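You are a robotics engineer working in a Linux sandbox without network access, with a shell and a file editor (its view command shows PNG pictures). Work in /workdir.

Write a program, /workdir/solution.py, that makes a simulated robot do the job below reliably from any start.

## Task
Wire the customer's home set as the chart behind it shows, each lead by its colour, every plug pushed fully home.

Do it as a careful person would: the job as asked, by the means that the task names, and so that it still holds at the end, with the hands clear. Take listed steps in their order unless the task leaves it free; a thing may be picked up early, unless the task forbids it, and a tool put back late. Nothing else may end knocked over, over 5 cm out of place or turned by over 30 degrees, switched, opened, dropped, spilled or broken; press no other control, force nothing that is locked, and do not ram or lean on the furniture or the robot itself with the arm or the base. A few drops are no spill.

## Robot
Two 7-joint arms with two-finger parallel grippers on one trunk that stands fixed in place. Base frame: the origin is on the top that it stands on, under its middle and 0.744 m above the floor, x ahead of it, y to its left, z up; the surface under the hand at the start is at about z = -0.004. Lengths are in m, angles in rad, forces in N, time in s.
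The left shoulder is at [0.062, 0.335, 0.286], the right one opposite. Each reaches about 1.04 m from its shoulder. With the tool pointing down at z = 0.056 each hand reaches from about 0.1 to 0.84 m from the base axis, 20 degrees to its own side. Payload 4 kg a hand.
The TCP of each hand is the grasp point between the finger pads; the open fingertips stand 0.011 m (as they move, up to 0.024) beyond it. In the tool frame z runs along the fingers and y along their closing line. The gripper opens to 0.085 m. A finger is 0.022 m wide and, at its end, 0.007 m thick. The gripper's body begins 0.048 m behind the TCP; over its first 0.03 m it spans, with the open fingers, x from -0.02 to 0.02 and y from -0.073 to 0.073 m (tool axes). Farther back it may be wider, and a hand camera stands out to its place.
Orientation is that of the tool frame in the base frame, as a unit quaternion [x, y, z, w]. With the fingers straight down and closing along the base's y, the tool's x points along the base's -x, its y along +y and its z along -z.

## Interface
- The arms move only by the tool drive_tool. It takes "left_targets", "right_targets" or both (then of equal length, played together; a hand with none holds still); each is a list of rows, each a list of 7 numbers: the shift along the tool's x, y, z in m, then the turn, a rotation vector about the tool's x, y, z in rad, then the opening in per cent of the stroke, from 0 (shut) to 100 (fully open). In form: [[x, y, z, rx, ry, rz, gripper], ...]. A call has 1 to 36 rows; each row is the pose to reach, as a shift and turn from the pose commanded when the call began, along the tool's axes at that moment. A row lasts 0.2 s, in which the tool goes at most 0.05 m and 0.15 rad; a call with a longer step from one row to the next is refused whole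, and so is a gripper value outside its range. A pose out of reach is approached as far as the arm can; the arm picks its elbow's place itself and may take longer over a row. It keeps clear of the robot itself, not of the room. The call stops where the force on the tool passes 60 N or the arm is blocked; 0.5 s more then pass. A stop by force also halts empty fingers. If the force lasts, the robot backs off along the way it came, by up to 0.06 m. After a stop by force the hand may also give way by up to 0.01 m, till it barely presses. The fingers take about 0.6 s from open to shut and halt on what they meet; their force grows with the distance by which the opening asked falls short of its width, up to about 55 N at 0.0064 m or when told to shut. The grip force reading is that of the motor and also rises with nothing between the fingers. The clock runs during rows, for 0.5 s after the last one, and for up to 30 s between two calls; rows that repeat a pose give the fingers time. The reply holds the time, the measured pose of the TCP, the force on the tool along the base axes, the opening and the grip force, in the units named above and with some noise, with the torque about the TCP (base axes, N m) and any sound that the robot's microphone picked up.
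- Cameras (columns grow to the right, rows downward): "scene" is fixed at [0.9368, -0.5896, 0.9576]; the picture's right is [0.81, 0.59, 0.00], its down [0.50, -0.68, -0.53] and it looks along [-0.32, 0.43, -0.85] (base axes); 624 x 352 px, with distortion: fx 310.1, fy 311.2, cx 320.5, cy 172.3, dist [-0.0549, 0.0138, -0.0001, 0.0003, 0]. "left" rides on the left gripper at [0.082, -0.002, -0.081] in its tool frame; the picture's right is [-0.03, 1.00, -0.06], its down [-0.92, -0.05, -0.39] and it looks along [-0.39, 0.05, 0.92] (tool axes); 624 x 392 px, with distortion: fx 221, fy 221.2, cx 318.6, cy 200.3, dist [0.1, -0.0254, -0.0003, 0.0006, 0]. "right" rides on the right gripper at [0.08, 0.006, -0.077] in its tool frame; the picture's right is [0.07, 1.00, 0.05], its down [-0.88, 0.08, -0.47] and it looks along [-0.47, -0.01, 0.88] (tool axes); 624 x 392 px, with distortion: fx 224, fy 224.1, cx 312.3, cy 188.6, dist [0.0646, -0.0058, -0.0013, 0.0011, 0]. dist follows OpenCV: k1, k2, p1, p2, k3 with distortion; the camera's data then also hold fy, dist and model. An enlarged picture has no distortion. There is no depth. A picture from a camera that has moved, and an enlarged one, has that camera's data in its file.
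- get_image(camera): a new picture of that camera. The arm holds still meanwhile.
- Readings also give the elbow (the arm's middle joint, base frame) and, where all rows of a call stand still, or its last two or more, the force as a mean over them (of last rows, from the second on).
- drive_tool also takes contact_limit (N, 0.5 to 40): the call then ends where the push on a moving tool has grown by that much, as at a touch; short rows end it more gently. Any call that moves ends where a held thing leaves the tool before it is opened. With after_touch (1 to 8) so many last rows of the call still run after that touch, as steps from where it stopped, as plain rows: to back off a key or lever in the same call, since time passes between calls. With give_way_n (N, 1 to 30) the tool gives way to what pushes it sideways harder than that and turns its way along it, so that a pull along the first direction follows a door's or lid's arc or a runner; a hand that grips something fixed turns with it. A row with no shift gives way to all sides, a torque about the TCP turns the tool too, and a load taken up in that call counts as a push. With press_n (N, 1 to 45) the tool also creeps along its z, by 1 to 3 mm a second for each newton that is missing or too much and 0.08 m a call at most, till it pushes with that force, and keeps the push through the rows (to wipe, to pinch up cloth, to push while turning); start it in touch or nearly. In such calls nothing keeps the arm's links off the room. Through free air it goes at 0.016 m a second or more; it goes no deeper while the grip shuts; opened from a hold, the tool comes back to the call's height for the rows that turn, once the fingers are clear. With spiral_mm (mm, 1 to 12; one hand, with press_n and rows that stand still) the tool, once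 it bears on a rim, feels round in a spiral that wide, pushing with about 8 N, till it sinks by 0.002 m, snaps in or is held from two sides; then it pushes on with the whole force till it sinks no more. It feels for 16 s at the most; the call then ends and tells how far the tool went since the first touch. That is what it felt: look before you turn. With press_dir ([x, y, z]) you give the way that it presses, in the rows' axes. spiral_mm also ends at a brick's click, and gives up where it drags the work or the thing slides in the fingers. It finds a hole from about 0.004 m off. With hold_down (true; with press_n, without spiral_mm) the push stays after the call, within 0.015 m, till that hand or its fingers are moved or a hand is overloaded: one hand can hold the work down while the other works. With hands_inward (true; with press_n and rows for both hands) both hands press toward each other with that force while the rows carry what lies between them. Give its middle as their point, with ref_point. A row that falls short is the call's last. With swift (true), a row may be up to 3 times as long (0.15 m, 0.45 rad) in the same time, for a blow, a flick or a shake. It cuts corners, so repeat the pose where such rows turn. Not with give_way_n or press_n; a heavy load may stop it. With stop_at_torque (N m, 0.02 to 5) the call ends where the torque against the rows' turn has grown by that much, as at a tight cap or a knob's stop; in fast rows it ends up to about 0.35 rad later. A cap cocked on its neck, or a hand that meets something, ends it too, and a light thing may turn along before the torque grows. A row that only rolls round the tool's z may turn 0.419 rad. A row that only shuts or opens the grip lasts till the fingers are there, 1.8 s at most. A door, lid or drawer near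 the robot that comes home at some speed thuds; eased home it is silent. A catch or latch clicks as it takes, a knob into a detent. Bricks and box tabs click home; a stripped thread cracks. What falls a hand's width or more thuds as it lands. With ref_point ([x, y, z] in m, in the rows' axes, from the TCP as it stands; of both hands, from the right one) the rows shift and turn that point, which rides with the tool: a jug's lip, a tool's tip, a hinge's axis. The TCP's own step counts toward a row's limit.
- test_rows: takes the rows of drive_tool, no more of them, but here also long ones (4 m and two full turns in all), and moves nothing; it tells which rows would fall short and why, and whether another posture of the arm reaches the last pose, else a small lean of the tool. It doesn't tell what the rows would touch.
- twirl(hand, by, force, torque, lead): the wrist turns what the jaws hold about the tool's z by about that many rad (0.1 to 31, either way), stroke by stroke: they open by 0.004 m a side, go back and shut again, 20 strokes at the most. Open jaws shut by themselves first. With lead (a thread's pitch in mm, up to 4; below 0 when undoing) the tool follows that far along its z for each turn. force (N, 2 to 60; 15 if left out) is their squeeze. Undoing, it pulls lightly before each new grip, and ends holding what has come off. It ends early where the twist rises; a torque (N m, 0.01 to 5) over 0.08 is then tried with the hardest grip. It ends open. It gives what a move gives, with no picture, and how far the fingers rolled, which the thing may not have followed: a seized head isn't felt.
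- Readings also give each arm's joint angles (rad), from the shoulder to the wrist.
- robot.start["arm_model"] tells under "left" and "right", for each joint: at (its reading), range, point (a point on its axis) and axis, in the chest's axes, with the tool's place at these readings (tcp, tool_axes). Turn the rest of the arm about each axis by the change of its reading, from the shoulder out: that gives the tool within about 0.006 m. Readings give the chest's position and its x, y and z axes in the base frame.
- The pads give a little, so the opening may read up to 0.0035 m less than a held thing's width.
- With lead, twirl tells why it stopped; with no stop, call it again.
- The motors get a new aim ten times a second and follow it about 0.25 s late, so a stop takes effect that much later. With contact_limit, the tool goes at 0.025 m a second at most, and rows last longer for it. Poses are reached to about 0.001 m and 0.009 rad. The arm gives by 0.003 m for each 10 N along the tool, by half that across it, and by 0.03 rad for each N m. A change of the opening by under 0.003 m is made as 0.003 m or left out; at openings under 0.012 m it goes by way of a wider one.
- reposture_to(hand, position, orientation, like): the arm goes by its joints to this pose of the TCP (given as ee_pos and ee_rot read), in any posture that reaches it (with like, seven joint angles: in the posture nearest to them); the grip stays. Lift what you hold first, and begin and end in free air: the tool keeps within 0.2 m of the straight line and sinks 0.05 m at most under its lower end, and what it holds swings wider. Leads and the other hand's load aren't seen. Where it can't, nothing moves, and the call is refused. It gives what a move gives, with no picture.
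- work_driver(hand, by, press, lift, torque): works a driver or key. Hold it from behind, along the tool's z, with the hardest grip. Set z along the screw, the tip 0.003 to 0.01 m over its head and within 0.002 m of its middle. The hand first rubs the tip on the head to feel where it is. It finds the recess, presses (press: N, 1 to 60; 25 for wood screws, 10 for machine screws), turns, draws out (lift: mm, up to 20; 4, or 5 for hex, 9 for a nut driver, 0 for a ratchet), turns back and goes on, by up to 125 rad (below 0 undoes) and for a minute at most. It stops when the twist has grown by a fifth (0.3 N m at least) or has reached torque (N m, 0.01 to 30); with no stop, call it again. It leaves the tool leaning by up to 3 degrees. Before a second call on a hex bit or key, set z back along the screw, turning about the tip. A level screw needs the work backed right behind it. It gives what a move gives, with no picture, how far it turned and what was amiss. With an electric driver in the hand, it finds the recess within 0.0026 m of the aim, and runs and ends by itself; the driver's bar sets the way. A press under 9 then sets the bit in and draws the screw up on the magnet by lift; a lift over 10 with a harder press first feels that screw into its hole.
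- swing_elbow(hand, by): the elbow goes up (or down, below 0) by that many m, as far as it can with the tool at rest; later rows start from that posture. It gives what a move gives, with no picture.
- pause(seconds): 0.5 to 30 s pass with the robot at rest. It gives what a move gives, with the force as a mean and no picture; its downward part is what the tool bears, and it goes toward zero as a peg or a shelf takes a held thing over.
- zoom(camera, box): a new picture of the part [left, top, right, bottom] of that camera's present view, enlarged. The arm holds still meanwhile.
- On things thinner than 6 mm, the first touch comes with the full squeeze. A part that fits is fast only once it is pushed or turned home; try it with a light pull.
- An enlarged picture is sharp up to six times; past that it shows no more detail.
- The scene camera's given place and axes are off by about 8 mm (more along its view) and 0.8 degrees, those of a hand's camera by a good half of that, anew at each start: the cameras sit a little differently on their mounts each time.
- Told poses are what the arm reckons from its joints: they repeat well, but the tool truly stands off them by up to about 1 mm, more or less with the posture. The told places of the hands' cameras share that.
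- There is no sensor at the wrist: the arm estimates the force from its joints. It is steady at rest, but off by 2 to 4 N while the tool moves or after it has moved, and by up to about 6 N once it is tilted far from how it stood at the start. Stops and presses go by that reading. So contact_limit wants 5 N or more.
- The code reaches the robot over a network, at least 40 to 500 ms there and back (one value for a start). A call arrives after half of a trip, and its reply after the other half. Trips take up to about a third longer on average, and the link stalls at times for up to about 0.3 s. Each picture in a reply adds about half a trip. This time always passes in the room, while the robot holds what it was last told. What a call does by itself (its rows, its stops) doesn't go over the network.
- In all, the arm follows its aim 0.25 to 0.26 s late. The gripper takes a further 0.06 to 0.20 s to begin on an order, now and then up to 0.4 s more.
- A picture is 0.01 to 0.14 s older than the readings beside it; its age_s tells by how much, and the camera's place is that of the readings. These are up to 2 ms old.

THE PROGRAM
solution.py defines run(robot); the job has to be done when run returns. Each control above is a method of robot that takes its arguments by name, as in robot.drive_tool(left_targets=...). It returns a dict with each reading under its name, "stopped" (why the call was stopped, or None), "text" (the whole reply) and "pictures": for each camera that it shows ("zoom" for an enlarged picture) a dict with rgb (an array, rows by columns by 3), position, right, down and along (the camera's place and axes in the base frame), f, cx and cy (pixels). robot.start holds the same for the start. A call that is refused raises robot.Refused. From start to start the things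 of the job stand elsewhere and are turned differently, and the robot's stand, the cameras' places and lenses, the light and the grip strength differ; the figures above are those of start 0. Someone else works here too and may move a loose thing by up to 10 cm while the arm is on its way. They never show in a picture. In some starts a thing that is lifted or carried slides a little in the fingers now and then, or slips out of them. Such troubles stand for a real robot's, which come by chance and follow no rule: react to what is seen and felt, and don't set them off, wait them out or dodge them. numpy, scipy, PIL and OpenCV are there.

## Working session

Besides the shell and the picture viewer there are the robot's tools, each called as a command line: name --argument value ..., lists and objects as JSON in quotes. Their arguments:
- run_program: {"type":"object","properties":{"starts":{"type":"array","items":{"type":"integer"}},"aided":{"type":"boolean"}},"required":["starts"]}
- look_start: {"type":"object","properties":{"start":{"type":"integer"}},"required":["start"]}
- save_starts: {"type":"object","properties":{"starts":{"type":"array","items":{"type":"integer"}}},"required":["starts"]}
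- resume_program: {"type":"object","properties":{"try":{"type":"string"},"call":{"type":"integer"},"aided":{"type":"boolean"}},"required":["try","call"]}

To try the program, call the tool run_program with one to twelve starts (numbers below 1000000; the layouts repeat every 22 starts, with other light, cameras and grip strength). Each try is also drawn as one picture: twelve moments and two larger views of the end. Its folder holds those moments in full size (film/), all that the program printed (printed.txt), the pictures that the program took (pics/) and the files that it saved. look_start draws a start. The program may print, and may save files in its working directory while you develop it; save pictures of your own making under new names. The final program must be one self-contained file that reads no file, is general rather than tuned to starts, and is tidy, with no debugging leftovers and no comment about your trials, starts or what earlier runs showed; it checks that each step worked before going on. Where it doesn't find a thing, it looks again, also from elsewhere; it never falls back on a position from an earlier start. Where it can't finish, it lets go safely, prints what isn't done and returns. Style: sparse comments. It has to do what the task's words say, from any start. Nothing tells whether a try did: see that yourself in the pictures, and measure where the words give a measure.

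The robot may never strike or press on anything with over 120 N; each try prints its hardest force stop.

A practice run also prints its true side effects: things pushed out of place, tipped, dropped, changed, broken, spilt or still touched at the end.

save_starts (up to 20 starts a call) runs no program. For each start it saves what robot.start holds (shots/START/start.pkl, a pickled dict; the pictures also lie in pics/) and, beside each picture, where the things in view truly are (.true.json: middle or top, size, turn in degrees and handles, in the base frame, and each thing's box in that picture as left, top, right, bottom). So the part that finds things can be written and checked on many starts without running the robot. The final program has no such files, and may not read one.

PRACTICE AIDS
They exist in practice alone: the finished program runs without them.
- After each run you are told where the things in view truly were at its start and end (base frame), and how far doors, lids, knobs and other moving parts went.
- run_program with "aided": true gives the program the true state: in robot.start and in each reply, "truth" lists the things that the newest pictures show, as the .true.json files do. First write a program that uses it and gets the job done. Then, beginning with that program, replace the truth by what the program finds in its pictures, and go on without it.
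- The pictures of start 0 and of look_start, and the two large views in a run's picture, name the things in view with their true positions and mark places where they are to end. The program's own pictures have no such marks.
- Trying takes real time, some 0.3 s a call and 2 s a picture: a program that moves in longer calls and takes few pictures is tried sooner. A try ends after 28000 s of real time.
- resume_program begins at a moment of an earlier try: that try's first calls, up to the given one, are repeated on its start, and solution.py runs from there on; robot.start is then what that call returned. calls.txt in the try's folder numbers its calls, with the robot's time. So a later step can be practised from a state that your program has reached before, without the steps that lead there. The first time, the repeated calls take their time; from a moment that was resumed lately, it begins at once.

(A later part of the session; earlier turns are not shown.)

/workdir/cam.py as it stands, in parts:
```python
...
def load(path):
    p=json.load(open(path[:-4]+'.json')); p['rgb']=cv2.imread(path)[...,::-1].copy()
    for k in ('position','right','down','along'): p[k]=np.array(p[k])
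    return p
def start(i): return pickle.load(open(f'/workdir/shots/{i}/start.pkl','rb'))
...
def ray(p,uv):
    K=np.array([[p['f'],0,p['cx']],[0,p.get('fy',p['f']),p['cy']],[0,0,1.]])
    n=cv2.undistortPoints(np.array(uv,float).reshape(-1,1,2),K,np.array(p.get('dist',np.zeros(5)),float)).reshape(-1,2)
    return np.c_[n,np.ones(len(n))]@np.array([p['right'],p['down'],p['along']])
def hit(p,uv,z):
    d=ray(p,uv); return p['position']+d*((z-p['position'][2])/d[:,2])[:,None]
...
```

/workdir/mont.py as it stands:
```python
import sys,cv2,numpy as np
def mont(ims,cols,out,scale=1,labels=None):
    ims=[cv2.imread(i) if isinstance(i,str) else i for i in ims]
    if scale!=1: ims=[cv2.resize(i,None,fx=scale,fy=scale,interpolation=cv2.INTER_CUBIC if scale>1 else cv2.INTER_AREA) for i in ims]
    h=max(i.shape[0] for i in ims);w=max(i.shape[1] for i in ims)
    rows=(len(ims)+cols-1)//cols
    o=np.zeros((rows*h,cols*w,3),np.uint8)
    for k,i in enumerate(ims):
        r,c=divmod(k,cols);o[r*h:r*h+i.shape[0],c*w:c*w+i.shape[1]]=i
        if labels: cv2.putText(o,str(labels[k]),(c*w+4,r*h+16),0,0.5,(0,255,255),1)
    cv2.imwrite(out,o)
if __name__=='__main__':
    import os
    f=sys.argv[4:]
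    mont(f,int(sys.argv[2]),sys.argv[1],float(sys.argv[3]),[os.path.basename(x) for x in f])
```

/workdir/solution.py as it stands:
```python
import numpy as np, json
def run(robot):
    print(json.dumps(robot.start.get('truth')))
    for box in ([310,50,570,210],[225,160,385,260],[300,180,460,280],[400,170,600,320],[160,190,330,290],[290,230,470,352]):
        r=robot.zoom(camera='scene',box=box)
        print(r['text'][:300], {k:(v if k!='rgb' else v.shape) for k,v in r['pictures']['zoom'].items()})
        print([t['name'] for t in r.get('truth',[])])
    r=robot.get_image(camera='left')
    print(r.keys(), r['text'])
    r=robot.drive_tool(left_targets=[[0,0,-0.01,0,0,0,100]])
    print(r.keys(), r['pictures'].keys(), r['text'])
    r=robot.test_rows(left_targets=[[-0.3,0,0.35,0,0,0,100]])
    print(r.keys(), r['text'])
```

View /workdir/v/a.png

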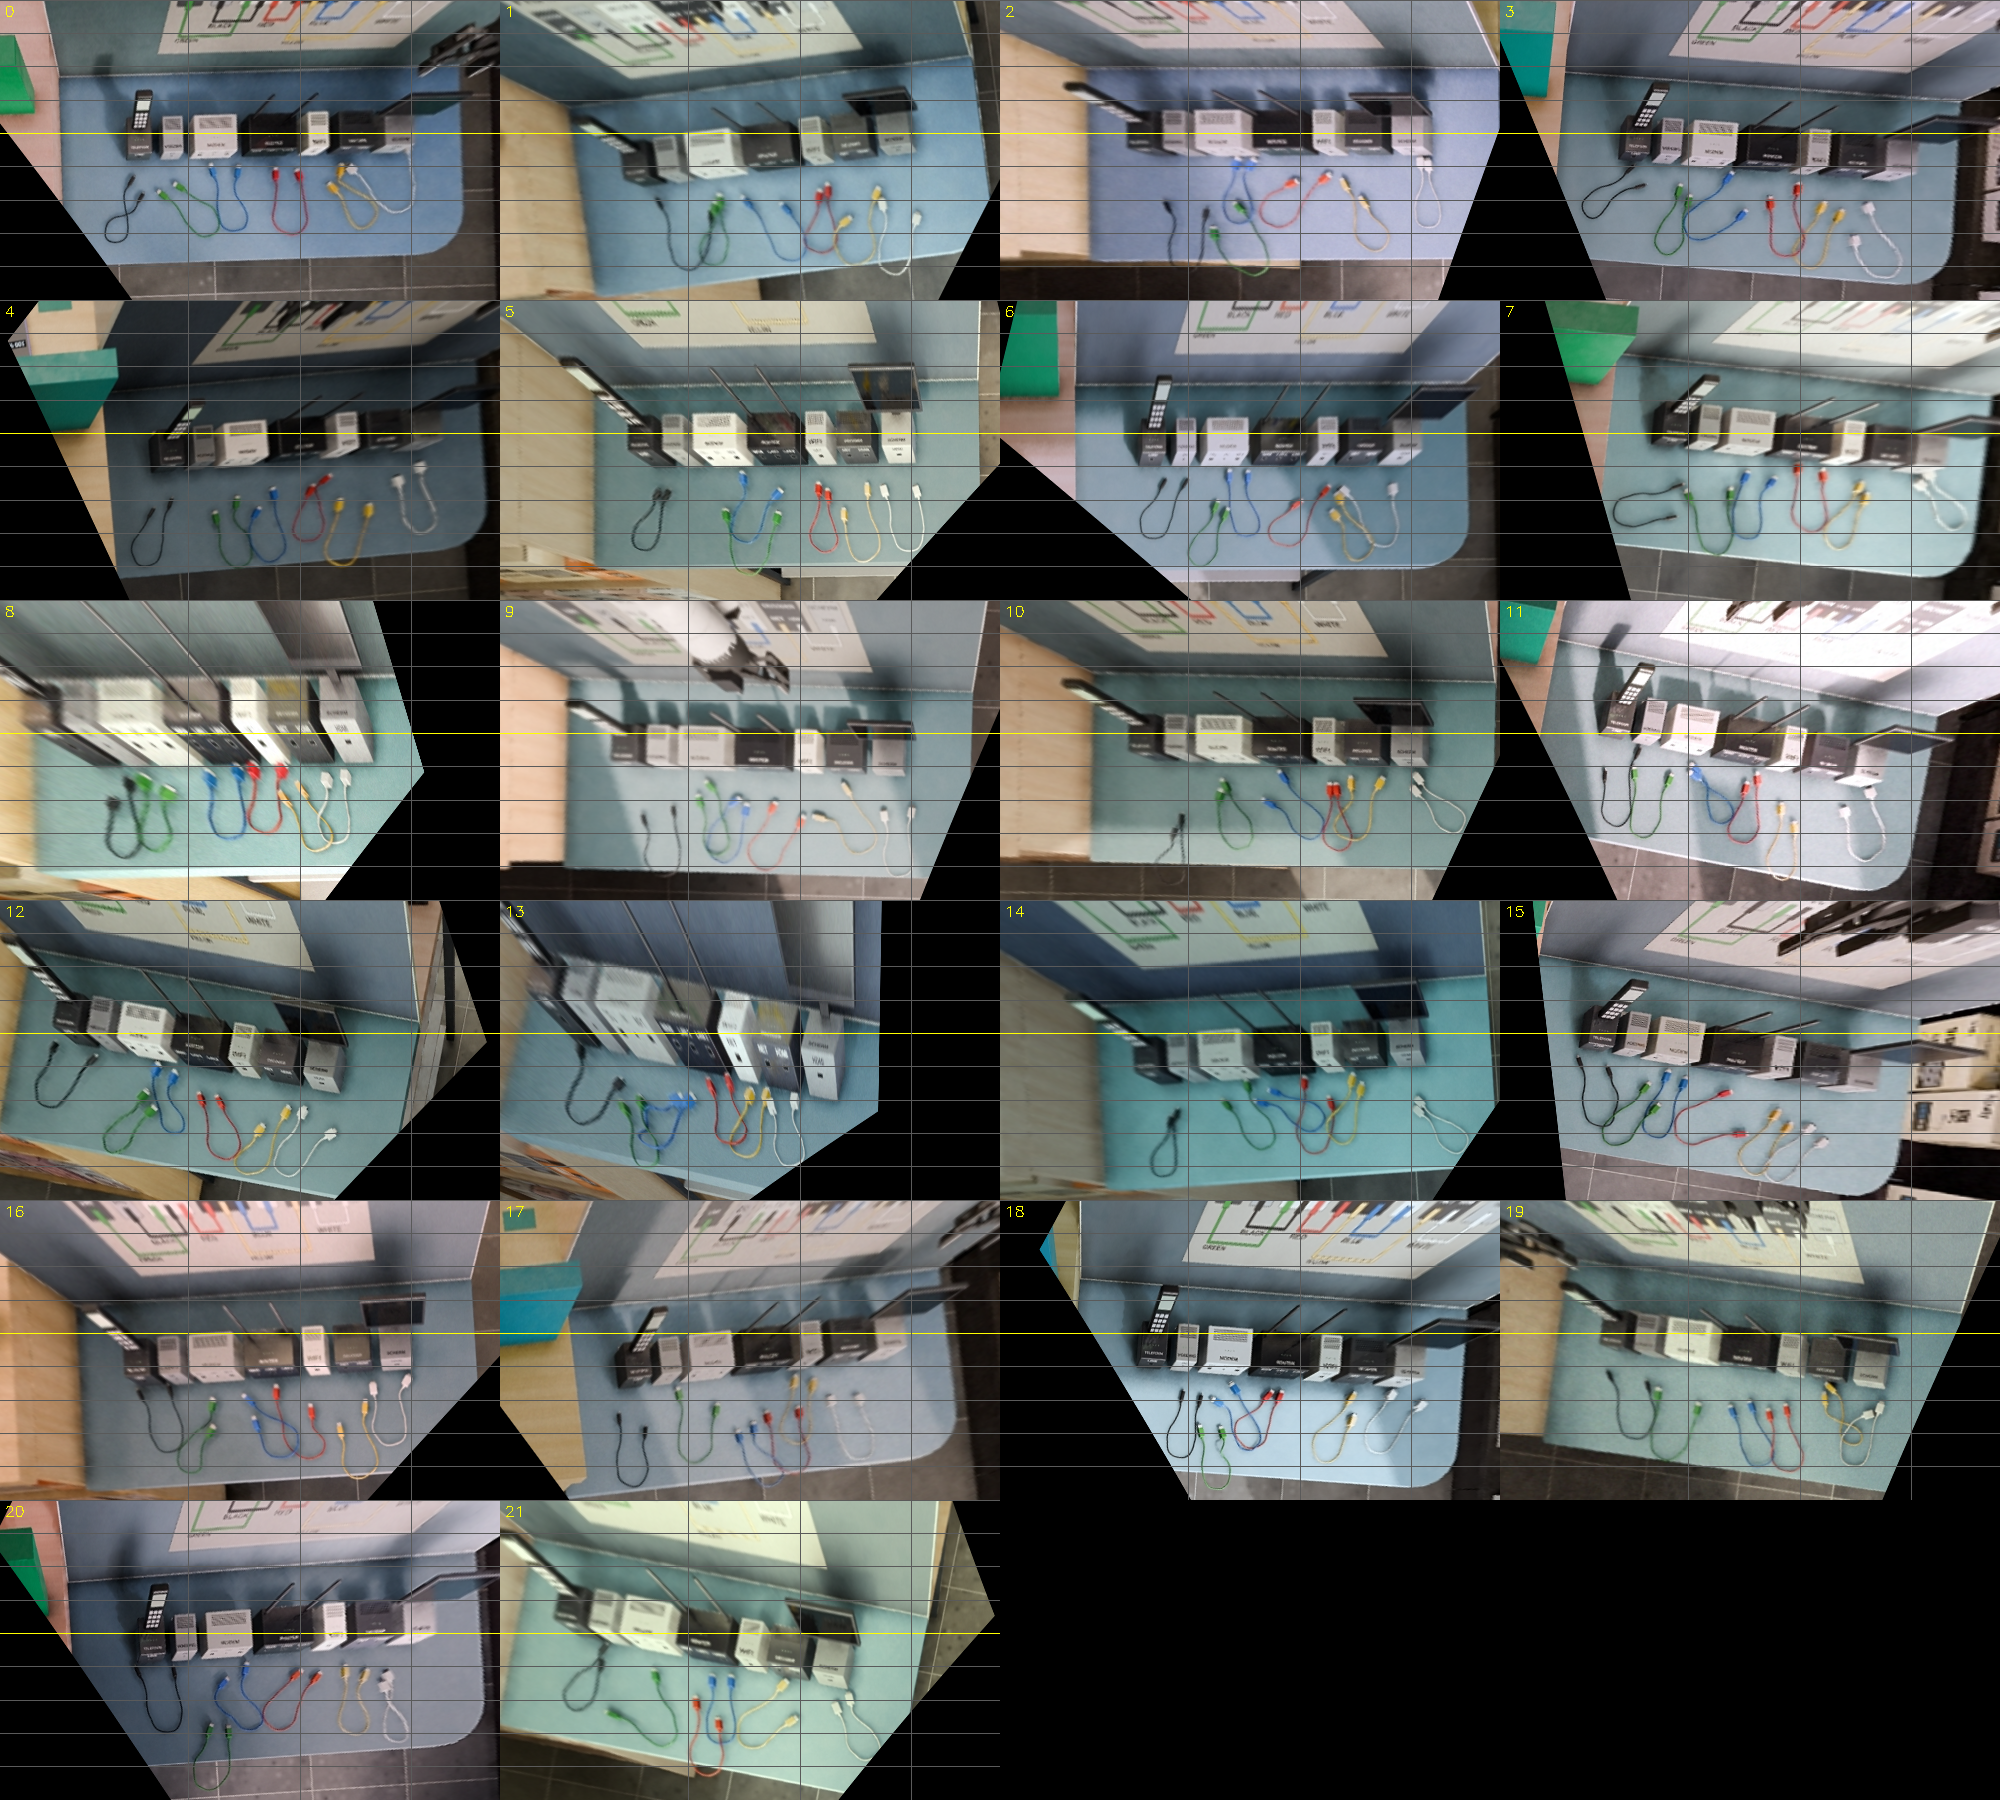

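```bash
cd /workdir; python3 -c "
from cam import *
def meas(i,z,foot,tops):
    p=start(i)['pictures']['scene']
    F=hit(p,np.array(foot)/1.5,z); u=F[1]-F[0]; u/=np.linalg.norm(u); n=np.array([u[1],-u[0],0])
    print(i,F.round(3),np.linalg.norm(F[1]-F[0]))
    d=ray(p,np.array(tops)/1.5); T=p['position']+d*(((F[0]-p['position'])@n)/(d@n))[:,None]
    print((T-[0,0,z]).round(3))
meas(12,-0.0055,[(466,148),(826,428)],[(464,2),(920,245)])
meas(6,-0.004,[(134,392),(563,160)],[(44,232),(571,22)])
meas(2,-0.0095,[(511,645-528),(781,1018-528)],[(890,872-528)])
for i in (0,5,13):
  s=start(i)
  for h in ('left','right'):
    m=s['arm_model'][h]; P=np.array(m['point']); print(np.linalg.norm(np.diff(np.vstack([P,m['tcp']]),axis=0),axis=1).round(4),P[0],m['axis'][0])
"
python3 -c "
from cam import *; from mont import mont
ims=[start(i)['pictures'][h]['rgb'][...,::-1].copy() for i,h in ((1,'right'),(2,'left'),(17,'right'),(15,'right'),(23,'right'),(9,'left'))]
mont(ims,3,'v/a.png')"
```

```text
12 [[ 0.263 -0.783 -0.005]
 [ 0.466  0.358 -0.006]] 1.1587943202071345
[[ 0.263 -0.784  0.408]
 [ 0.466  0.357  0.4  ]]
6 [[ 0.357 -0.671 -0.004]
 [ 0.35   0.51  -0.004]] 1.1819423286409985
[[ 0.357 -0.674  0.394]
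 [ 0.35   0.484  0.393]]
2 [[ 0.297 -0.652 -0.01 ]
 [ 0.298  0.594 -0.01 ]] 1.2461132117713327
[[0.298 0.599 0.411]]
[0.1284 0.2105 0.2104 0.2086 0.1059 0.1674 0.1421] [ 0.06    0.33   -0.1283] [0.0, 0.0, -1.0]
[0.1284 0.2105 0.2105 0.2086 0.1059 0.1675 0.142 ] [ 0.06   -0.33   -0.1283] [0.0, 0.0, 1.0]
[0.1284 0.2105 0.2104 0.2085 0.1059 0.1674 0.1421] [ 0.06    0.33   -0.1283] [0.0, 0.0, -1.0]
[0.1284 0.2105 0.2105 0.2085 0.106  0.1675 0.142 ] [ 0.06   -0.33   -0.1283] [0.0, 0.0, 1.0]
[0.1284 0.2105 0.2106 0.2085 0.1058 0.1675 0.142 ] [ 0.06    0.33   -0.1283] [0.0, 0.0, -1.0]
[0.1284 0.2105 0.2105 0.2085 0.1059 0.1675 0.142 ] [ 0.06   -0.33   -0.1283] [0.0, 0.0, 1.0]
```

View /workdir/v/a.png

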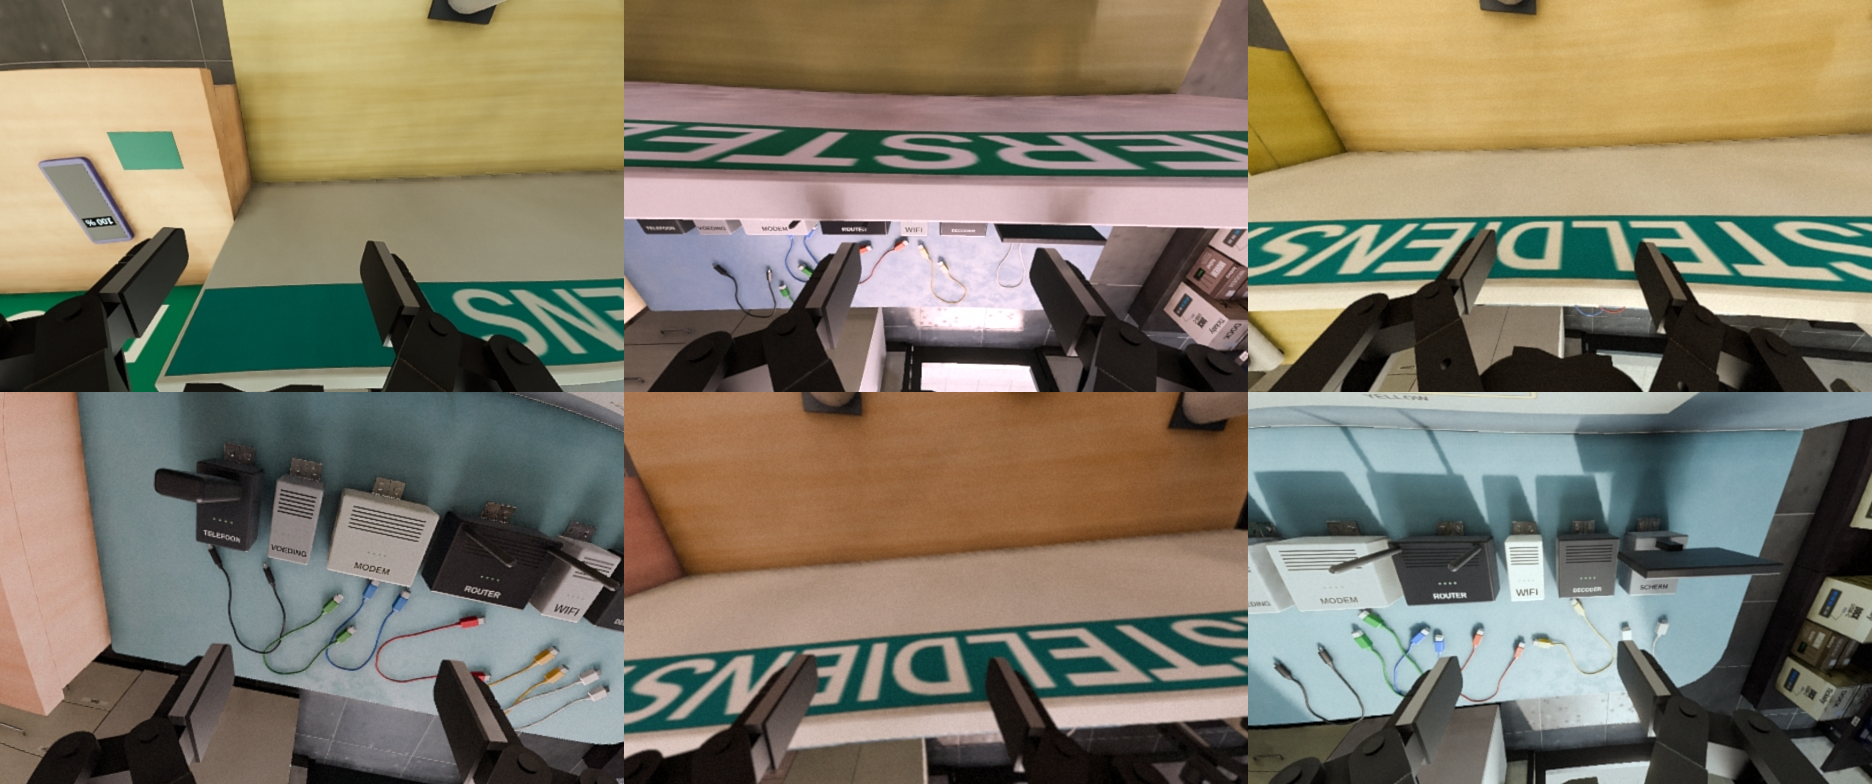

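```bash
cd /workdir; cat > reach.py <<'E'
import numpy as np
L1,L2,L3=0.4208,0.3143,0.3095
def clear(S,T,zt,px,top,r1=0.047,r2=0.042):
    W=T-L3*zt; d=np.linalg.norm(W-S)
    if d>0.734: return -1
    u=(W-S)/d; a=(L1*L1-L2*L2+d*d)/2/d; h=np.sqrt(L1*L1-a*a)
    up=np.array([0,0,1.])-u*u[2]; up/=np.linalg.norm(up); sd=np.cross(u,up)
    best=-1
    for sw in (0,):
        E=S+a*u+h*(np.cos(sw)*up+np.sin(sw)*sd)
        t=np.linspace(0,1,60)[:,None]; c=9
        for A,B,r in ((S,E,r1),(E,W,r2)):
            P=A+t*(B-A); dx=np.maximum(np.maximum(px-0.02-P[:,0],P[:,0]-px),0); dz=np.maximum(P[:,2]-top,0)
            c=min(c,np.hypot(dx,dz).min()-r)
        best=max(best,c)
    return best
S=np.array([0.062,-0.33,0.286])
for px in (0.30,0.35,0.40,0.45):
  print('px',px)
  for y in (-0.33,-0.2,-0.1,0,0.1):
    row=[]
    for z,t in ((0.03,0),(0.03,15),(0.003,0),(0.003,15),(0.003,25),(0.003,35),(0.003,45)):
        zt=np.array([np.sin(np.radians(t)),0,-np.cos(np.radians(t))])
        xs=[x for x in np.arange(0.5,0.95,0.005) if clear(S,np.array([x,y,z]),zt,px,0.395)>0.008]
        row.append(max(xs) if xs else 0)
    print('  ',y,np.round(row,3))
E
python3 reach.py
```

```text
px 0.3
   -0.33 [0.615 0.685 0.585 0.65  0.675 0.66  0.   ]
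   -0.2 [0.605 0.675 0.58  0.645 0.67  0.665 0.   ]
   -0.1 [0.59  0.66  0.565 0.63  0.66  0.665 0.635]
   0 [0.56  0.63  0.54  0.61  0.64  0.655 0.645]
   0.1 [0.52  0.59  0.5   0.57  0.605 0.625 0.   ]
px 0.35
   -0.33 [0.67  0.745 0.65  0.725 0.755 0.765 0.74 ]
   -0.2 [0.665 0.735 0.645 0.715 0.745 0.76  0.745]
   -0.1 [0.645 0.715 0.625 0.695 0.73  0.745 0.74 ]
   0 [0.61  0.685 0.595 0.665 0.7   0.72  0.72 ]
   0.1 [0.56  0.635 0.545 0.62  0.    0.    0.   ]
px 0.4
   -0.33 [0.71  0.785 0.69  0.765 0.8   0.825 0.82 ]
   -0.2 [0.7   0.775 0.685 0.755 0.79  0.815 0.815]
   -0.1 [0.675 0.75  0.66  0.735 0.77  0.795 0.545]
   0 [0.64  0.715 0.625 0.7   0.    0.505 0.545]
   0.1 [0.    0.    0.    0.    0.    0.505 0.545]
px 0.45
   -0.33 [0.73  0.805 0.72  0.79  0.83  0.555 0.565]
   -0.2 [0.72  0.795 0.71  0.78  0.805 0.555 0.595]
   -0.1 [0.69  0.76  0.    0.    0.51  0.555 0.595]
   0 [0.    0.    0.    0.    0.51  0.555 0.595]
   0.1 [0.    0.    0.    0.    0.51  0.555 0.595]
```

```bash
cd /workdir; cat > lib0.py <<'E'
import numpy as np, json, time
from scipy.spatial.transform import Rotation as Rot
np.set_printoptions(precision=4,suppress=True,linewidth=200)
DOWN=Rot.from_quat([0,1,0,0])
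def ori(yaw,tilt=0):
    return Rot.from_euler('z',yaw,degrees=True)*Rot.from_euler('y',-tilt,degrees=True)*DOWN
class B:
    def __init__(s,robot): s.r=robot; s.st=robot.start; s.g={'left':100,'right':100}
    def pose(s,h): return np.array(s.st[h+'_ee_pos']),Rot.from_quat(s.st[h+'_ee_rot'])
    def show(s,h,tag=''):
        t=s.st; print(tag,h,t['clock'],t[h+'_ee_pos'],'F',t[h+'_force'],'w',t[h+'_grip_width'],t[h+'_grip_force'],'q',t[h+'_joint angles'],'E',t[h+'_elbow'],t['stopped'])
    def go(s,h,p=None,R=None,g=None,step=0.03,rot=0.12,hold=0,**kw):
        p0,R0=s.pose(h)
        d=np.zeros(3) if p is None else R0.inv().apply(np.array(p)-p0)
        w=np.zeros(3) if R is None else (R0.inv()*R).as_rotvec()
        if g is not None: s.g[h]=g
        n=int(max(1,np.ceil(np.linalg.norm(d)/step),np.ceil(np.linalg.norm(w)/rot)))
        n=min(n,36-hold)
        rows=[[*(d*k/n),*(w*k/n),s.g[h]] for k in list(range(1,n+1))+[n]*hold]
        s.st=s.r.drive_tool(**{h+'_targets':np.array(rows).tolist()},**kw); s.show(h); return s.st
E
cat lib0.py > solution.py; cat >> solution.py <<'E'
def run(robot):
    b=B(robot); h='right'
    p,R=b.pose(h)
    b.go(h,p+[0.01,0,0.11])
    b.go(h,[0.42,-0.30,0.46],g=0)
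    robot.get_image(camera=h)
    b.go(h,[0.36,-0.30,0.46])
    robot.get_image(camera=h)
    b.go(h,[0.305,-0.30,0.46])
    robot.get_image(camera=h)
    r=b.go(h,[0.305,-0.30,0.38],contact_limit=6); print(r['text'])
    b.go(h,[0.305,-0.30,0.46])
    b.go(h,[0.5,-0.30,0.44])
    b.go(h,[0.7,-0.28,0.3],ori(0,30))
    b.go(h,[0.8,-0.28,0.2])
    p,R=b.pose(h)
    print(robot.test_rows(right_targets=[[*R.inv().apply([0,0,-0.18]),0,0,0,0]])['text'])
    for z in np.arange(0.18,0.019,-0.02):
        r=b.go(h,[0.8,-0.28,z],contact_limit=6)
        if r['stopped']: print(r['text']); break
    robot.get_image(camera='scene')
    robot.get_image(camera=h)
    robot.zoom(camera='scene',box=[60,0,330,160])
E
```

```text
(no output)
```

run_program --starts '[20]' --aided true

```text
start 20: the program ran to its end; ended at 22 s after 17 calls; force stops 0; side effects: none; picture: runs/005_start20/film.png
truly, at the start (base frame, m): green lead middle [0.917, -0.271, -0.009]; green plug middle [0.809, -0.281, 0.001], turned 72.0 degrees; green plug middle [0.815, -0.225, 0.001], turned 95.0 degrees; black lead middle [0.74, -0.415, -0.003]; black plug middle [0.632, -0.491, 0.001], turned 114.0 degrees; black plug middle [0.635, -0.384, 0.001], turned 101.0 degrees; red lead middle [0.743, -0.06, -0.003]; red plug middle [0.649, -0.026, 0.001], turned 41.0 degrees; red plug middle [0.658, 0.03, 0.001], turned 52.0 degrees; yellow lead middle [0.754, 0.14, -0.003]; yellow plug middle [0.64, 0.114, 0.001], turned 95.0 degrees; yellow plug middle [0.654, 0.171, 0.001], turned 68.0 degrees; blue lead middle [0.745, -0.188, -0.003]; blue plug middle [0.671, -0.24, 0.001], turned 49.0 degrees; blue plug middle [0.631, -0.175, 0.001], turned 78.0 degrees; white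 lead middle [0.773, 0.256, -0.002]
truly, at the end (base frame, m): green lead middle [0.917, -0.271, -0.009]; green plug middle [0.809, -0.281, 0.001], turned 72.0 degrees; green plug middle [0.815, -0.225, 0.001], turned 95.0 degrees; black lead middle [0.74, -0.415, -0.003]; black plug middle [0.632, -0.491, 0.001], turned 114.0 degrees; black plug middle [0.635, -0.384, 0.001], turned 101.0 degrees; red lead middle [0.743, -0.06, -0.003]; red plug middle [0.649, -0.026, 0.001], turned 41.0 degrees; red plug middle [0.658, 0.03, 0.001], turned 52.0 degrees; yellow lead middle [0.754, 0.14, -0.003]; yellow plug middle [0.64, 0.114, 0.001], turned 95.0 degrees; yellow plug middle [0.654, 0.171, 0.001], turned 68.0 degrees; blue lead middle [0.745, -0.188, -0.003]; blue plug middle [0.671, -0.24, 0.001], turned 49.0 degrees; blue plug middle [0.631, -0.175, 0.001], turned 78.0 degrees; white lead middle [0.773, 0.256, -0.002]
685]
right_ee_pos: [0.3049, -0.2993, 0.3801]
right_ee_rot: [0.0, 1.0, -0.001, 0.0]
right_force: [1.1, 0.5, 2.2]
right_ft_torque: [0.04, 0.09, 0.1]
right_grip_width: 0.0
right_grip_force: 43.9
right_joint angles: [1.78, -0.562, 0.911, 1.789, 0.44, 1.709, 2.255]
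right_elbow: [0.1128, -0.544, 0.6439]
right joints allow a turn about the tool's z of: [6.109, -1.396]
chest position: [0.0002, 0.0, 0.2859]
chest axes: [[1.0, 0.0, 0.0], [0.0, 1.0, 0.0], [0.0, 0.0, 1.0]]
 right 10.8 [0.3053, -0.3006, 0.4609] F [2.5, 0.2, 2.3] w 0.0 43.9 q [1.789, -0.497, 0.881, 1.517, 0.405, 1.927, 2.32] E [0.1099, -0.5198, 0.658] None
 right 12.8 [0.4999, -0.2993, 0.4389] F [2.8, 2.3, 0.2] w 0.0 44.2 q [2.505, -0.646, 1.583, 1.068, 0.705, 1.963, 2.536] E [0.2659, -0.4682, 0.6261] None
 right 15.4 [0.7008, -0.2798, 0.3021] F [2.2, 1.8, -0.9] w 0.0 44.0 q [2.524, -0.822, 1.745, 1.442, 1.19, 1.152, 2.311] E [0.3151, -0.496, 0.577] None
 right 17.8 [0.7785, -0.2945, 0.243] F [2.1, 1.7, 1.1] w 0.0 44.2 q [2.658, -0.942, 1.951, 1.274, 1.241, 1.037, 2.375] E [0.3649, -0.474, 0.5381] stopped in row 5 (right hand): the arm was blocked (upper arm on something outside); the commanded pose is now the measured one
every row is in reach
 right 21.3 [0.7935, -0.2951, 0.2237] F [2.6, 0.7, -0.7] w 0.0 43.9 q [2.702, -0.939, 2.066, 1.271, 1.229, 0.944, 2.354] E [0.371, -0.46, 0.539] stopped in row 3 (right hand): the arm was blocked (upper arm on something outside); the commanded pose is now the measured one
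clock: 21.3
left_ee_pos: [0.4426, 0.1257, 0.3412]
left_ee_rot: [0.0, 1.0, 0.0, 0.0]
left_force: [1.2, 0.0, 2.0]
left_ft_torque: [0.01, 0.17, 0.02]
left_grip_width: 0.0853
left_grip_force: 0.1
left_joint angles: [0.183, 0.328, -0.44, 1.386, 0.14, 1.459, 2.524]
left_elbow: [0.1921, 0.3121, 0.685]
right_ee_pos: [0.7935, -0.2951, 0.2237]
right_ee_rot: [0.012, 0.959, -0.014, 0.284]
right_force: [2.6, 0.7, -0.7]
right_ft_torque: [-0.14, 0.36, -0.16]
right_grip_width: 0.0
right_grip_force: 43.9
right_joint angles: [2.702, -0.939, 2.066, 1.271, 1.229, 0.944, 2.354]
right_elbow: [0.371, -0.46, 0.539]
right joints allow a turn about the tool's z of: [5.934, -0.698]
the right upper arm leant on something, up to 77 N
chest position: [0.0002, 0.0, 0.2859]
chest axes: [[1.0, 0.0, 0.0], [0.0, 1.0, 0.0], [0.0, 0.0, 1.0]]
hardest press of base, trunk or arm so far: 77 N
stops so far: 2
stopped in row 3 (right hand): the arm was blocked (upper arm on something outside); the commanded pose is now the measured one
```

```bash
cd /workdir; d=$(ls -d runs/* | tail -1); cat $d/printed.txt | cut -c1-260; python3 mont.py v/a.png 3 1 $(ls $d/pics/*.png | grep -v 000_)
```

```text
 right 1.4 [0.3805, -0.272, 0.4599] F [1.9, 0.1, 1.3] w 0.0853 0.1 q [2.183, -0.513, 1.22, 1.353, 0.513, 1.93, 2.328] E [0.1831, -0.489, 0.655] None
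 right 2.9 [0.4201, -0.3001, 0.4588] F [0.1, 0.1, 0.9] w 0.0 43.9 q [2.258, -0.572, 1.318, 1.258, 0.602, 1.972, 2.416] E [0.2092, -0.4951, 0.6433] None
 right 4.3 [0.3593, -0.2997, 0.46] F [0.8, 0.0, 2.5] w 0.0 44.3 q [1.979, -0.487, 1.122, 1.414, 0.468, 1.915, 2.403] E [0.1451, -0.5029, 0.66] None
 right 5.5 [0.3052, -0.3011, 0.4598] F [1.4, 2.0, 0.3] w 0.0 44.3 q [1.796, -0.504, 0.876, 1.522, 0.412, 1.929, 2.307] E [0.1119, -0.5222, 0.657] None
 right 9.5 [0.3049, -0.2993, 0.3801] F [1.1, 0.5, 2.2] w 0.0 43.9 q [1.78, -0.562, 0.911, 1.789, 0.44, 1.709, 2.255] E [0.1128, -0.544, 0.6439] None
clock: 9.5
left_ee_pos: [0.4426, 0.1257, 0.3412]
left_ee_rot: [0.0, 1.0, 0.0, 0.0]
left_force: [-0.1, 0.6, 0.2]
left_ft_torque: [-0.07, -0.01, 0.01]
left_grip_width: 0.0853
left_grip_force: 0.1
left_joint angles: [0.183, 0.328, -0.44, 1.386, 0.138, 1.459, 2.524]
left_elbow: [0.1921, 0.3121, 0.685]
right_ee_pos: [0.3049, -0.2993, 0.3801]
right_ee_rot: [0.0, 1.0, -0.001, 0.0]
right_force: [1.1, 0.5, 2.2]
right_ft_torque: [0.04, 0.09, 0.1]
right_grip_width: 0.0
right_grip_force: 43.9
right_joint angles: [1.78, -0.562, 0.911, 1.789, 0.44, 1.709, 2.255]
right_elbow: [0.1128, -0.544, 0.6439]
right joints allow a turn about the tool's z of: [6.109, -1.396]
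chest position: [0.0002, 0.0, 0.2859]
chest axes: [[1.0, 0.0, 0.0], [0.0, 1.0, 0.0], [0.0, 0.0, 1.0]]
 right 10.8 [0.3053, -0.3006, 0.4609] F [2.5, 0.2, 2.3] w 0.0 43.9 q [1.789, -0.497, 0.881, 1.517, 0.405, 1.927, 2.32] E [0.1099, -0.5198, 0.658] None
 right 12.8 [0.4999, -0.2993, 0.4389] F [2.8, 2.3, 0.2] w 0.0 44.2 q [2.505, -0.646, 1.583, 1.068, 0.705, 1.963, 2.536] E [0.2659, -0.4682, 0.6261] None
 right 15.4 [0.7008, -0.2798, 0.3021] F [2.2, 1.8, -0.9] w 0.0 44.0 q [2.524, -0.822, 1.745, 1.442, 1.19, 1.152, 2.311] E [0.3151, -0.496, 0.577] None
 right 17.8 [0.7785, -0.2945, 0.243] F [2.1, 1.7, 1.1] w 0.0 44.2 q [2.658, -0.942, 1.951, 1.274, 1.241, 1.037, 2.375] E [0.3649, -0.474, 0.5381] stopped in row 5 (right hand): the arm was blocked (upper arm on something outside); the commanded pose is now the
every row is in reach
 right 21.3 [0.7935, -0.2951, 0.2237] F [2.6, 0.7, -0.7] w 0.0 43.9 q [2.702, -0.939, 2.066, 1.271, 1.229, 0.944, 2.354] E [0.371, -0.46, 0.539] stopped in row 3 (right hand): the arm was blocked (upper arm on something outside); the commanded pose is now the 
clock: 21.3
left_ee_pos: [0.4426, 0.1257, 0.3412]
left_ee_rot: [0.0, 1.0, 0.0, 0.0]
left_force: [1.2, 0.0, 2.0]
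left_ft_torque: [0.01, 0.17, 0.02]
left_grip_width: 0.0853
left_grip_force: 0.1
left_joint angles: [0.183, 0.328, -0.44, 1.386, 0.14, 1.459, 2.524]
left_elbow: [0.1921, 0.3121, 0.685]
right_ee_pos: [0.7935, -0.2951, 0.2237]
right_ee_rot: [0.012, 0.959, -0.014, 0.284]
right_force: [2.6, 0.7, -0.7]
right_ft_torque: [-0.14, 0.36, -0.16]
right_grip_width: 0.0
right_grip_force: 43.9
right_joint angles: [2.702, -0.939, 2.066, 1.271, 1.229, 0.944, 2.354]
right_elbow: [0.371, -0.46, 0.539]
right joints allow a turn about the tool's z of: [5.934, -0.698]
the right upper arm leant on something, up to 77 N
chest position: [0.0002, 0.0, 0.2859]
chest axes: [[1.0, 0.0, 0.0], [0.0, 1.0, 0.0], [0.0, 0.0, 1.0]]
hardest press of base, trunk or arm so far: 77 N
stops so far: 2
stopped in row 3 (right hand): the arm was blocked (upper arm on something outside); the commanded pose is now the measured one
```

View /workdir/v/a.png

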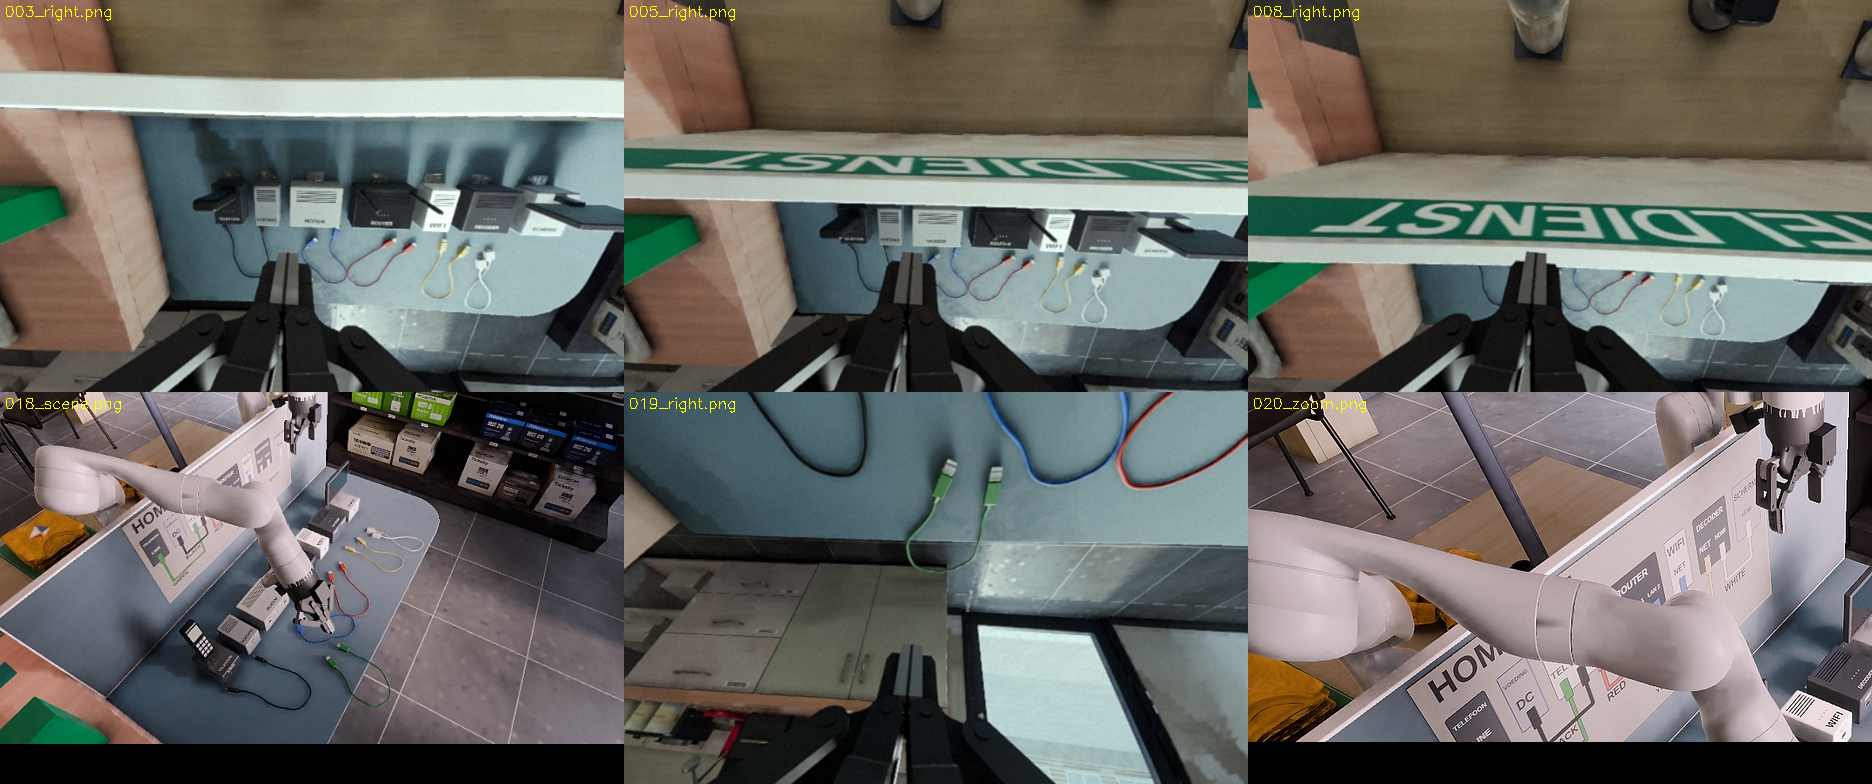

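```bash
cd /workdir; python3 -c "
from cam import *
np.set_printoptions(precision=4,suppress=True,linewidth=200)
for n,(a,b) in (('003',(60,125)),('005',(165,215)),('008',(235,285))):
    p=load(f'runs/005_start20/pics/{n}_right.png')
    g=p['rgb'][:,335:345].mean((1,2)); print(n,p['position'],[(v,int(g[v])) for v in range(a,b) if abs(g[v+1]-g[v-1])>14])
"
```

```text
003 [ 0.3403 -0.3011  0.5368] [(77, 98), (78, 114), (79, 144), (80, 169), (81, 193), (82, 215), (112, 227), (113, 247), (115, 253), (116, 221), (117, 150), (118, 121), (120, 115)]
005 [ 0.2792 -0.3004  0.5374] [(165, 166), (166, 127), (167, 83), (168, 68), (169, 65), (170, 97), (171, 157), (173, 158), (174, 104), (175, 57), (176, 76), (177, 128), (178, 140), (180, 153), (181, 168), (182, 193), (203, 210), (205, 213), (206, 136), (207, 88), (210, 95), (211, 111)]
008 [ 0.2252 -0.3015  0.5376] [(236, 167), (237, 130), (238, 77), (239, 50), (241, 49), (242, 76), (243, 129), (244, 146), (248, 160), (249, 189), (250, 210), (267, 222), (268, 187), (269, 155)]
```

```bash
cd /workdir; python3 -c "
from cam import *
np.set_printoptions(precision=4,suppress=True,linewidth=200)
for vs in ((79.5,181.3,248.8),(116.7,206,268.2)):
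  A=[];b=[]
  for n,v in zip(('003','005','008'),vs):
    p=load(f'runs/005_start20/pics/{n}_right.png'); d=ray(p,[[340,v]])[0]; c=p['position']
    A.append([d[2],-d[0]]); b.append(d[2]*c[0]-d[0]*c[2])
  x=np.linalg.lstsq(A,b,rcond=None)[0]; print(x,np.array(A)@x-b)
p=load('runs/005_start20/pics/003_right.png')
print(hit(p,[[100,70],[340,79.5],[600,82]],x[1]))
S=np.array([0.062,-0.335,0.286]);E=np.array([0.3649, -0.474, 0.5381])
for t in (.7,.8,.9,1): print(S+t*(E-S))
"
```

```text
[0.3193 0.3934] [-0.  0. -0.]
[0.3387 0.3912] [ 0.0001 -0.0002  0.0001]
[[ 0.3249 -0.4191  0.3912]
 [ 0.3189 -0.2796  0.3912]
 [ 0.3132 -0.1389  0.3912]]
[ 0.274  -0.4323  0.4625]
[ 0.3043 -0.4462  0.4877]
[ 0.3346 -0.4601  0.5129]
[ 0.3649 -0.474   0.5381]
```

```bash
cd /workdir; cat >> lib0.py <<'E'
def fk(st,h,q):
    m=st['arm_model'][h]; R=np.eye(3); t=np.zeros(3); P=[];A=[]
    c=np.array(st['chest position'])
    for p,a,d in zip(np.array(m['point']),np.array(m['axis']),np.array(q)-m['at']):
        P.append(R@p+t+c);A.append(R@a)
        M=Rot.from_rotvec(a/np.linalg.norm(a)*d).as_matrix(); t=R@(p-M@p)+t; R=R@M
    return np.array(P),np.array(A),R@m['tcp']+t+c,R@np.array(m['tool_axes']).T
def edge_rel(st,h,q,e0,ed):
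    P,A,T,R=fk(st,h,q); u=A[2]*np.sign(A[2]@(P[3]-P[2])); n=np.cross(u,ed); n/=np.linalg.norm(n)
    if n[2]>0:n=-n
    d=(e0-P[2])@n; s=np.linalg.lstsq(np.c_[u,-ed,n],e0-P[2],rcond=None)[0][0]
    return round(d,4),round(s,3),round(float(np.degrees(np.arcsin(n@A[3]))),1)
E
python3 -c "
from lib0 import *; from cam import *
s=start(20)
for q in ([2.658, -0.942, 1.951, 1.274, 1.241, 1.037, 2.375],[2.702, -0.939, 2.066, 1.271, 1.229, 0.944, 2.354]):
    P,A,T,R=fk(s,'right',q); print(P[3],T,edge_rel(s,'right',q,np.array([0.319,-0.28,0.392]),np.array([-0.042,1,0])))
for h in ('left','right'):
    P,A,T,R=fk(s,h,np.zeros(7)); print(np.c_[P,A],T,R)
"
cat lib0.py > solution.py; cat >> solution.py <<'E'
def run(robot):
    b=B(robot); h='right'
    e0,ed=np.array([0.319,-0.28,0.392]),np.array([-0.042,1,0])
    p,R=b.pose(h)
    b.go(h,p+[0.01,0,0.11])
    b.go(h,[0.33,-0.30,0.44],g=0)
    r=b.go(h,[0.33,-0.30,0.39],contact_limit=6)
    b.go(h,[0.33,-0.30,0.46])
    b.go(h,[0.5,-0.30,0.44])
    b.go(h,[0.65,-0.28,0.3],ori(0,30))
    b.st=robot.swing_elbow(hand=h,by=0.3); b.show(h,'swing'); print(b.st['text'][-300:])
    b.go(h,[0.76,-0.28,0.24])
    for z in np.arange(0.22,0.019,-0.008):
        r=b.go(h,[0.8,-0.28,z],ori(0,30),step=0.003)
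        print('   ',round(z,3),edge_rel(robot.start,h,r[h+'_joint angles'],e0,ed))
        if r['stopped'] or 'leant' in r['text'] or r[h+'_ee_pos'][2]>z+0.005: print(r['text'][-300:]); break
    robot.get_image(camera='scene')
    robot.zoom(camera='scene',box=[20,0,330,180])
E
```

```text
[ 0.365  -0.4741  0.5381] [ 0.7786 -0.2946  0.2432] (np.float64(0.0828), np.float64(0.078), -49.4)
[ 0.3708 -0.4597  0.5389] [ 0.7938 -0.2945  0.2235] (np.float64(0.0807), np.float64(0.075), -44.5)
[[ 0.0602  0.33    0.1576  0.      0.     -1.    ]
 [ 0.0602  0.3354  0.2859  0.0001  1.      0.    ]
 [ 0.0602  0.3417  0.4963  0.0001 -0.      1.    ]
 [ 0.0602  0.3353  0.7066  0.0001  1.      0.    ]
 [ 0.0601  0.329   0.915   0.0001 -0.      1.    ]
 [ 0.0601  0.3288  1.021   0.0001  1.     -0.    ]
 [ 0.0601  0.3286  1.1885  0.     -0.0001  1.    ]] [0.0602 0.3286 1.3305] [[-1.      0.      0.    ]
 [-0.     -1.     -0.0001]
 [ 0.     -0.0001  1.    ]]
[[ 0.0602 -0.33    0.1576  0.      0.      1.    ]
 [ 0.0602 -0.3354  0.2859  0.0001  1.      0.    ]
 [ 0.0602 -0.3418  0.4963  0.     -0.     -1.    ]
 [ 0.0603 -0.3354  0.7067  0.0002  1.     -0.    ]
 [ 0.0602 -0.329   0.915  -0.     -0.     -0.9999]
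 [ 0.0602 -0.3288  1.021   0.0002  1.     -0.    ]
 [ 0.0602 -0.3287  1.1885 -0.      0.     -1.    ]] [ 0.0601 -0.3287  1.3305] [[-1.     -0.0002  0.    ]
 [ 0.0002 -1.     -0.    ]
 [ 0.     -0.      1.    ]]
```

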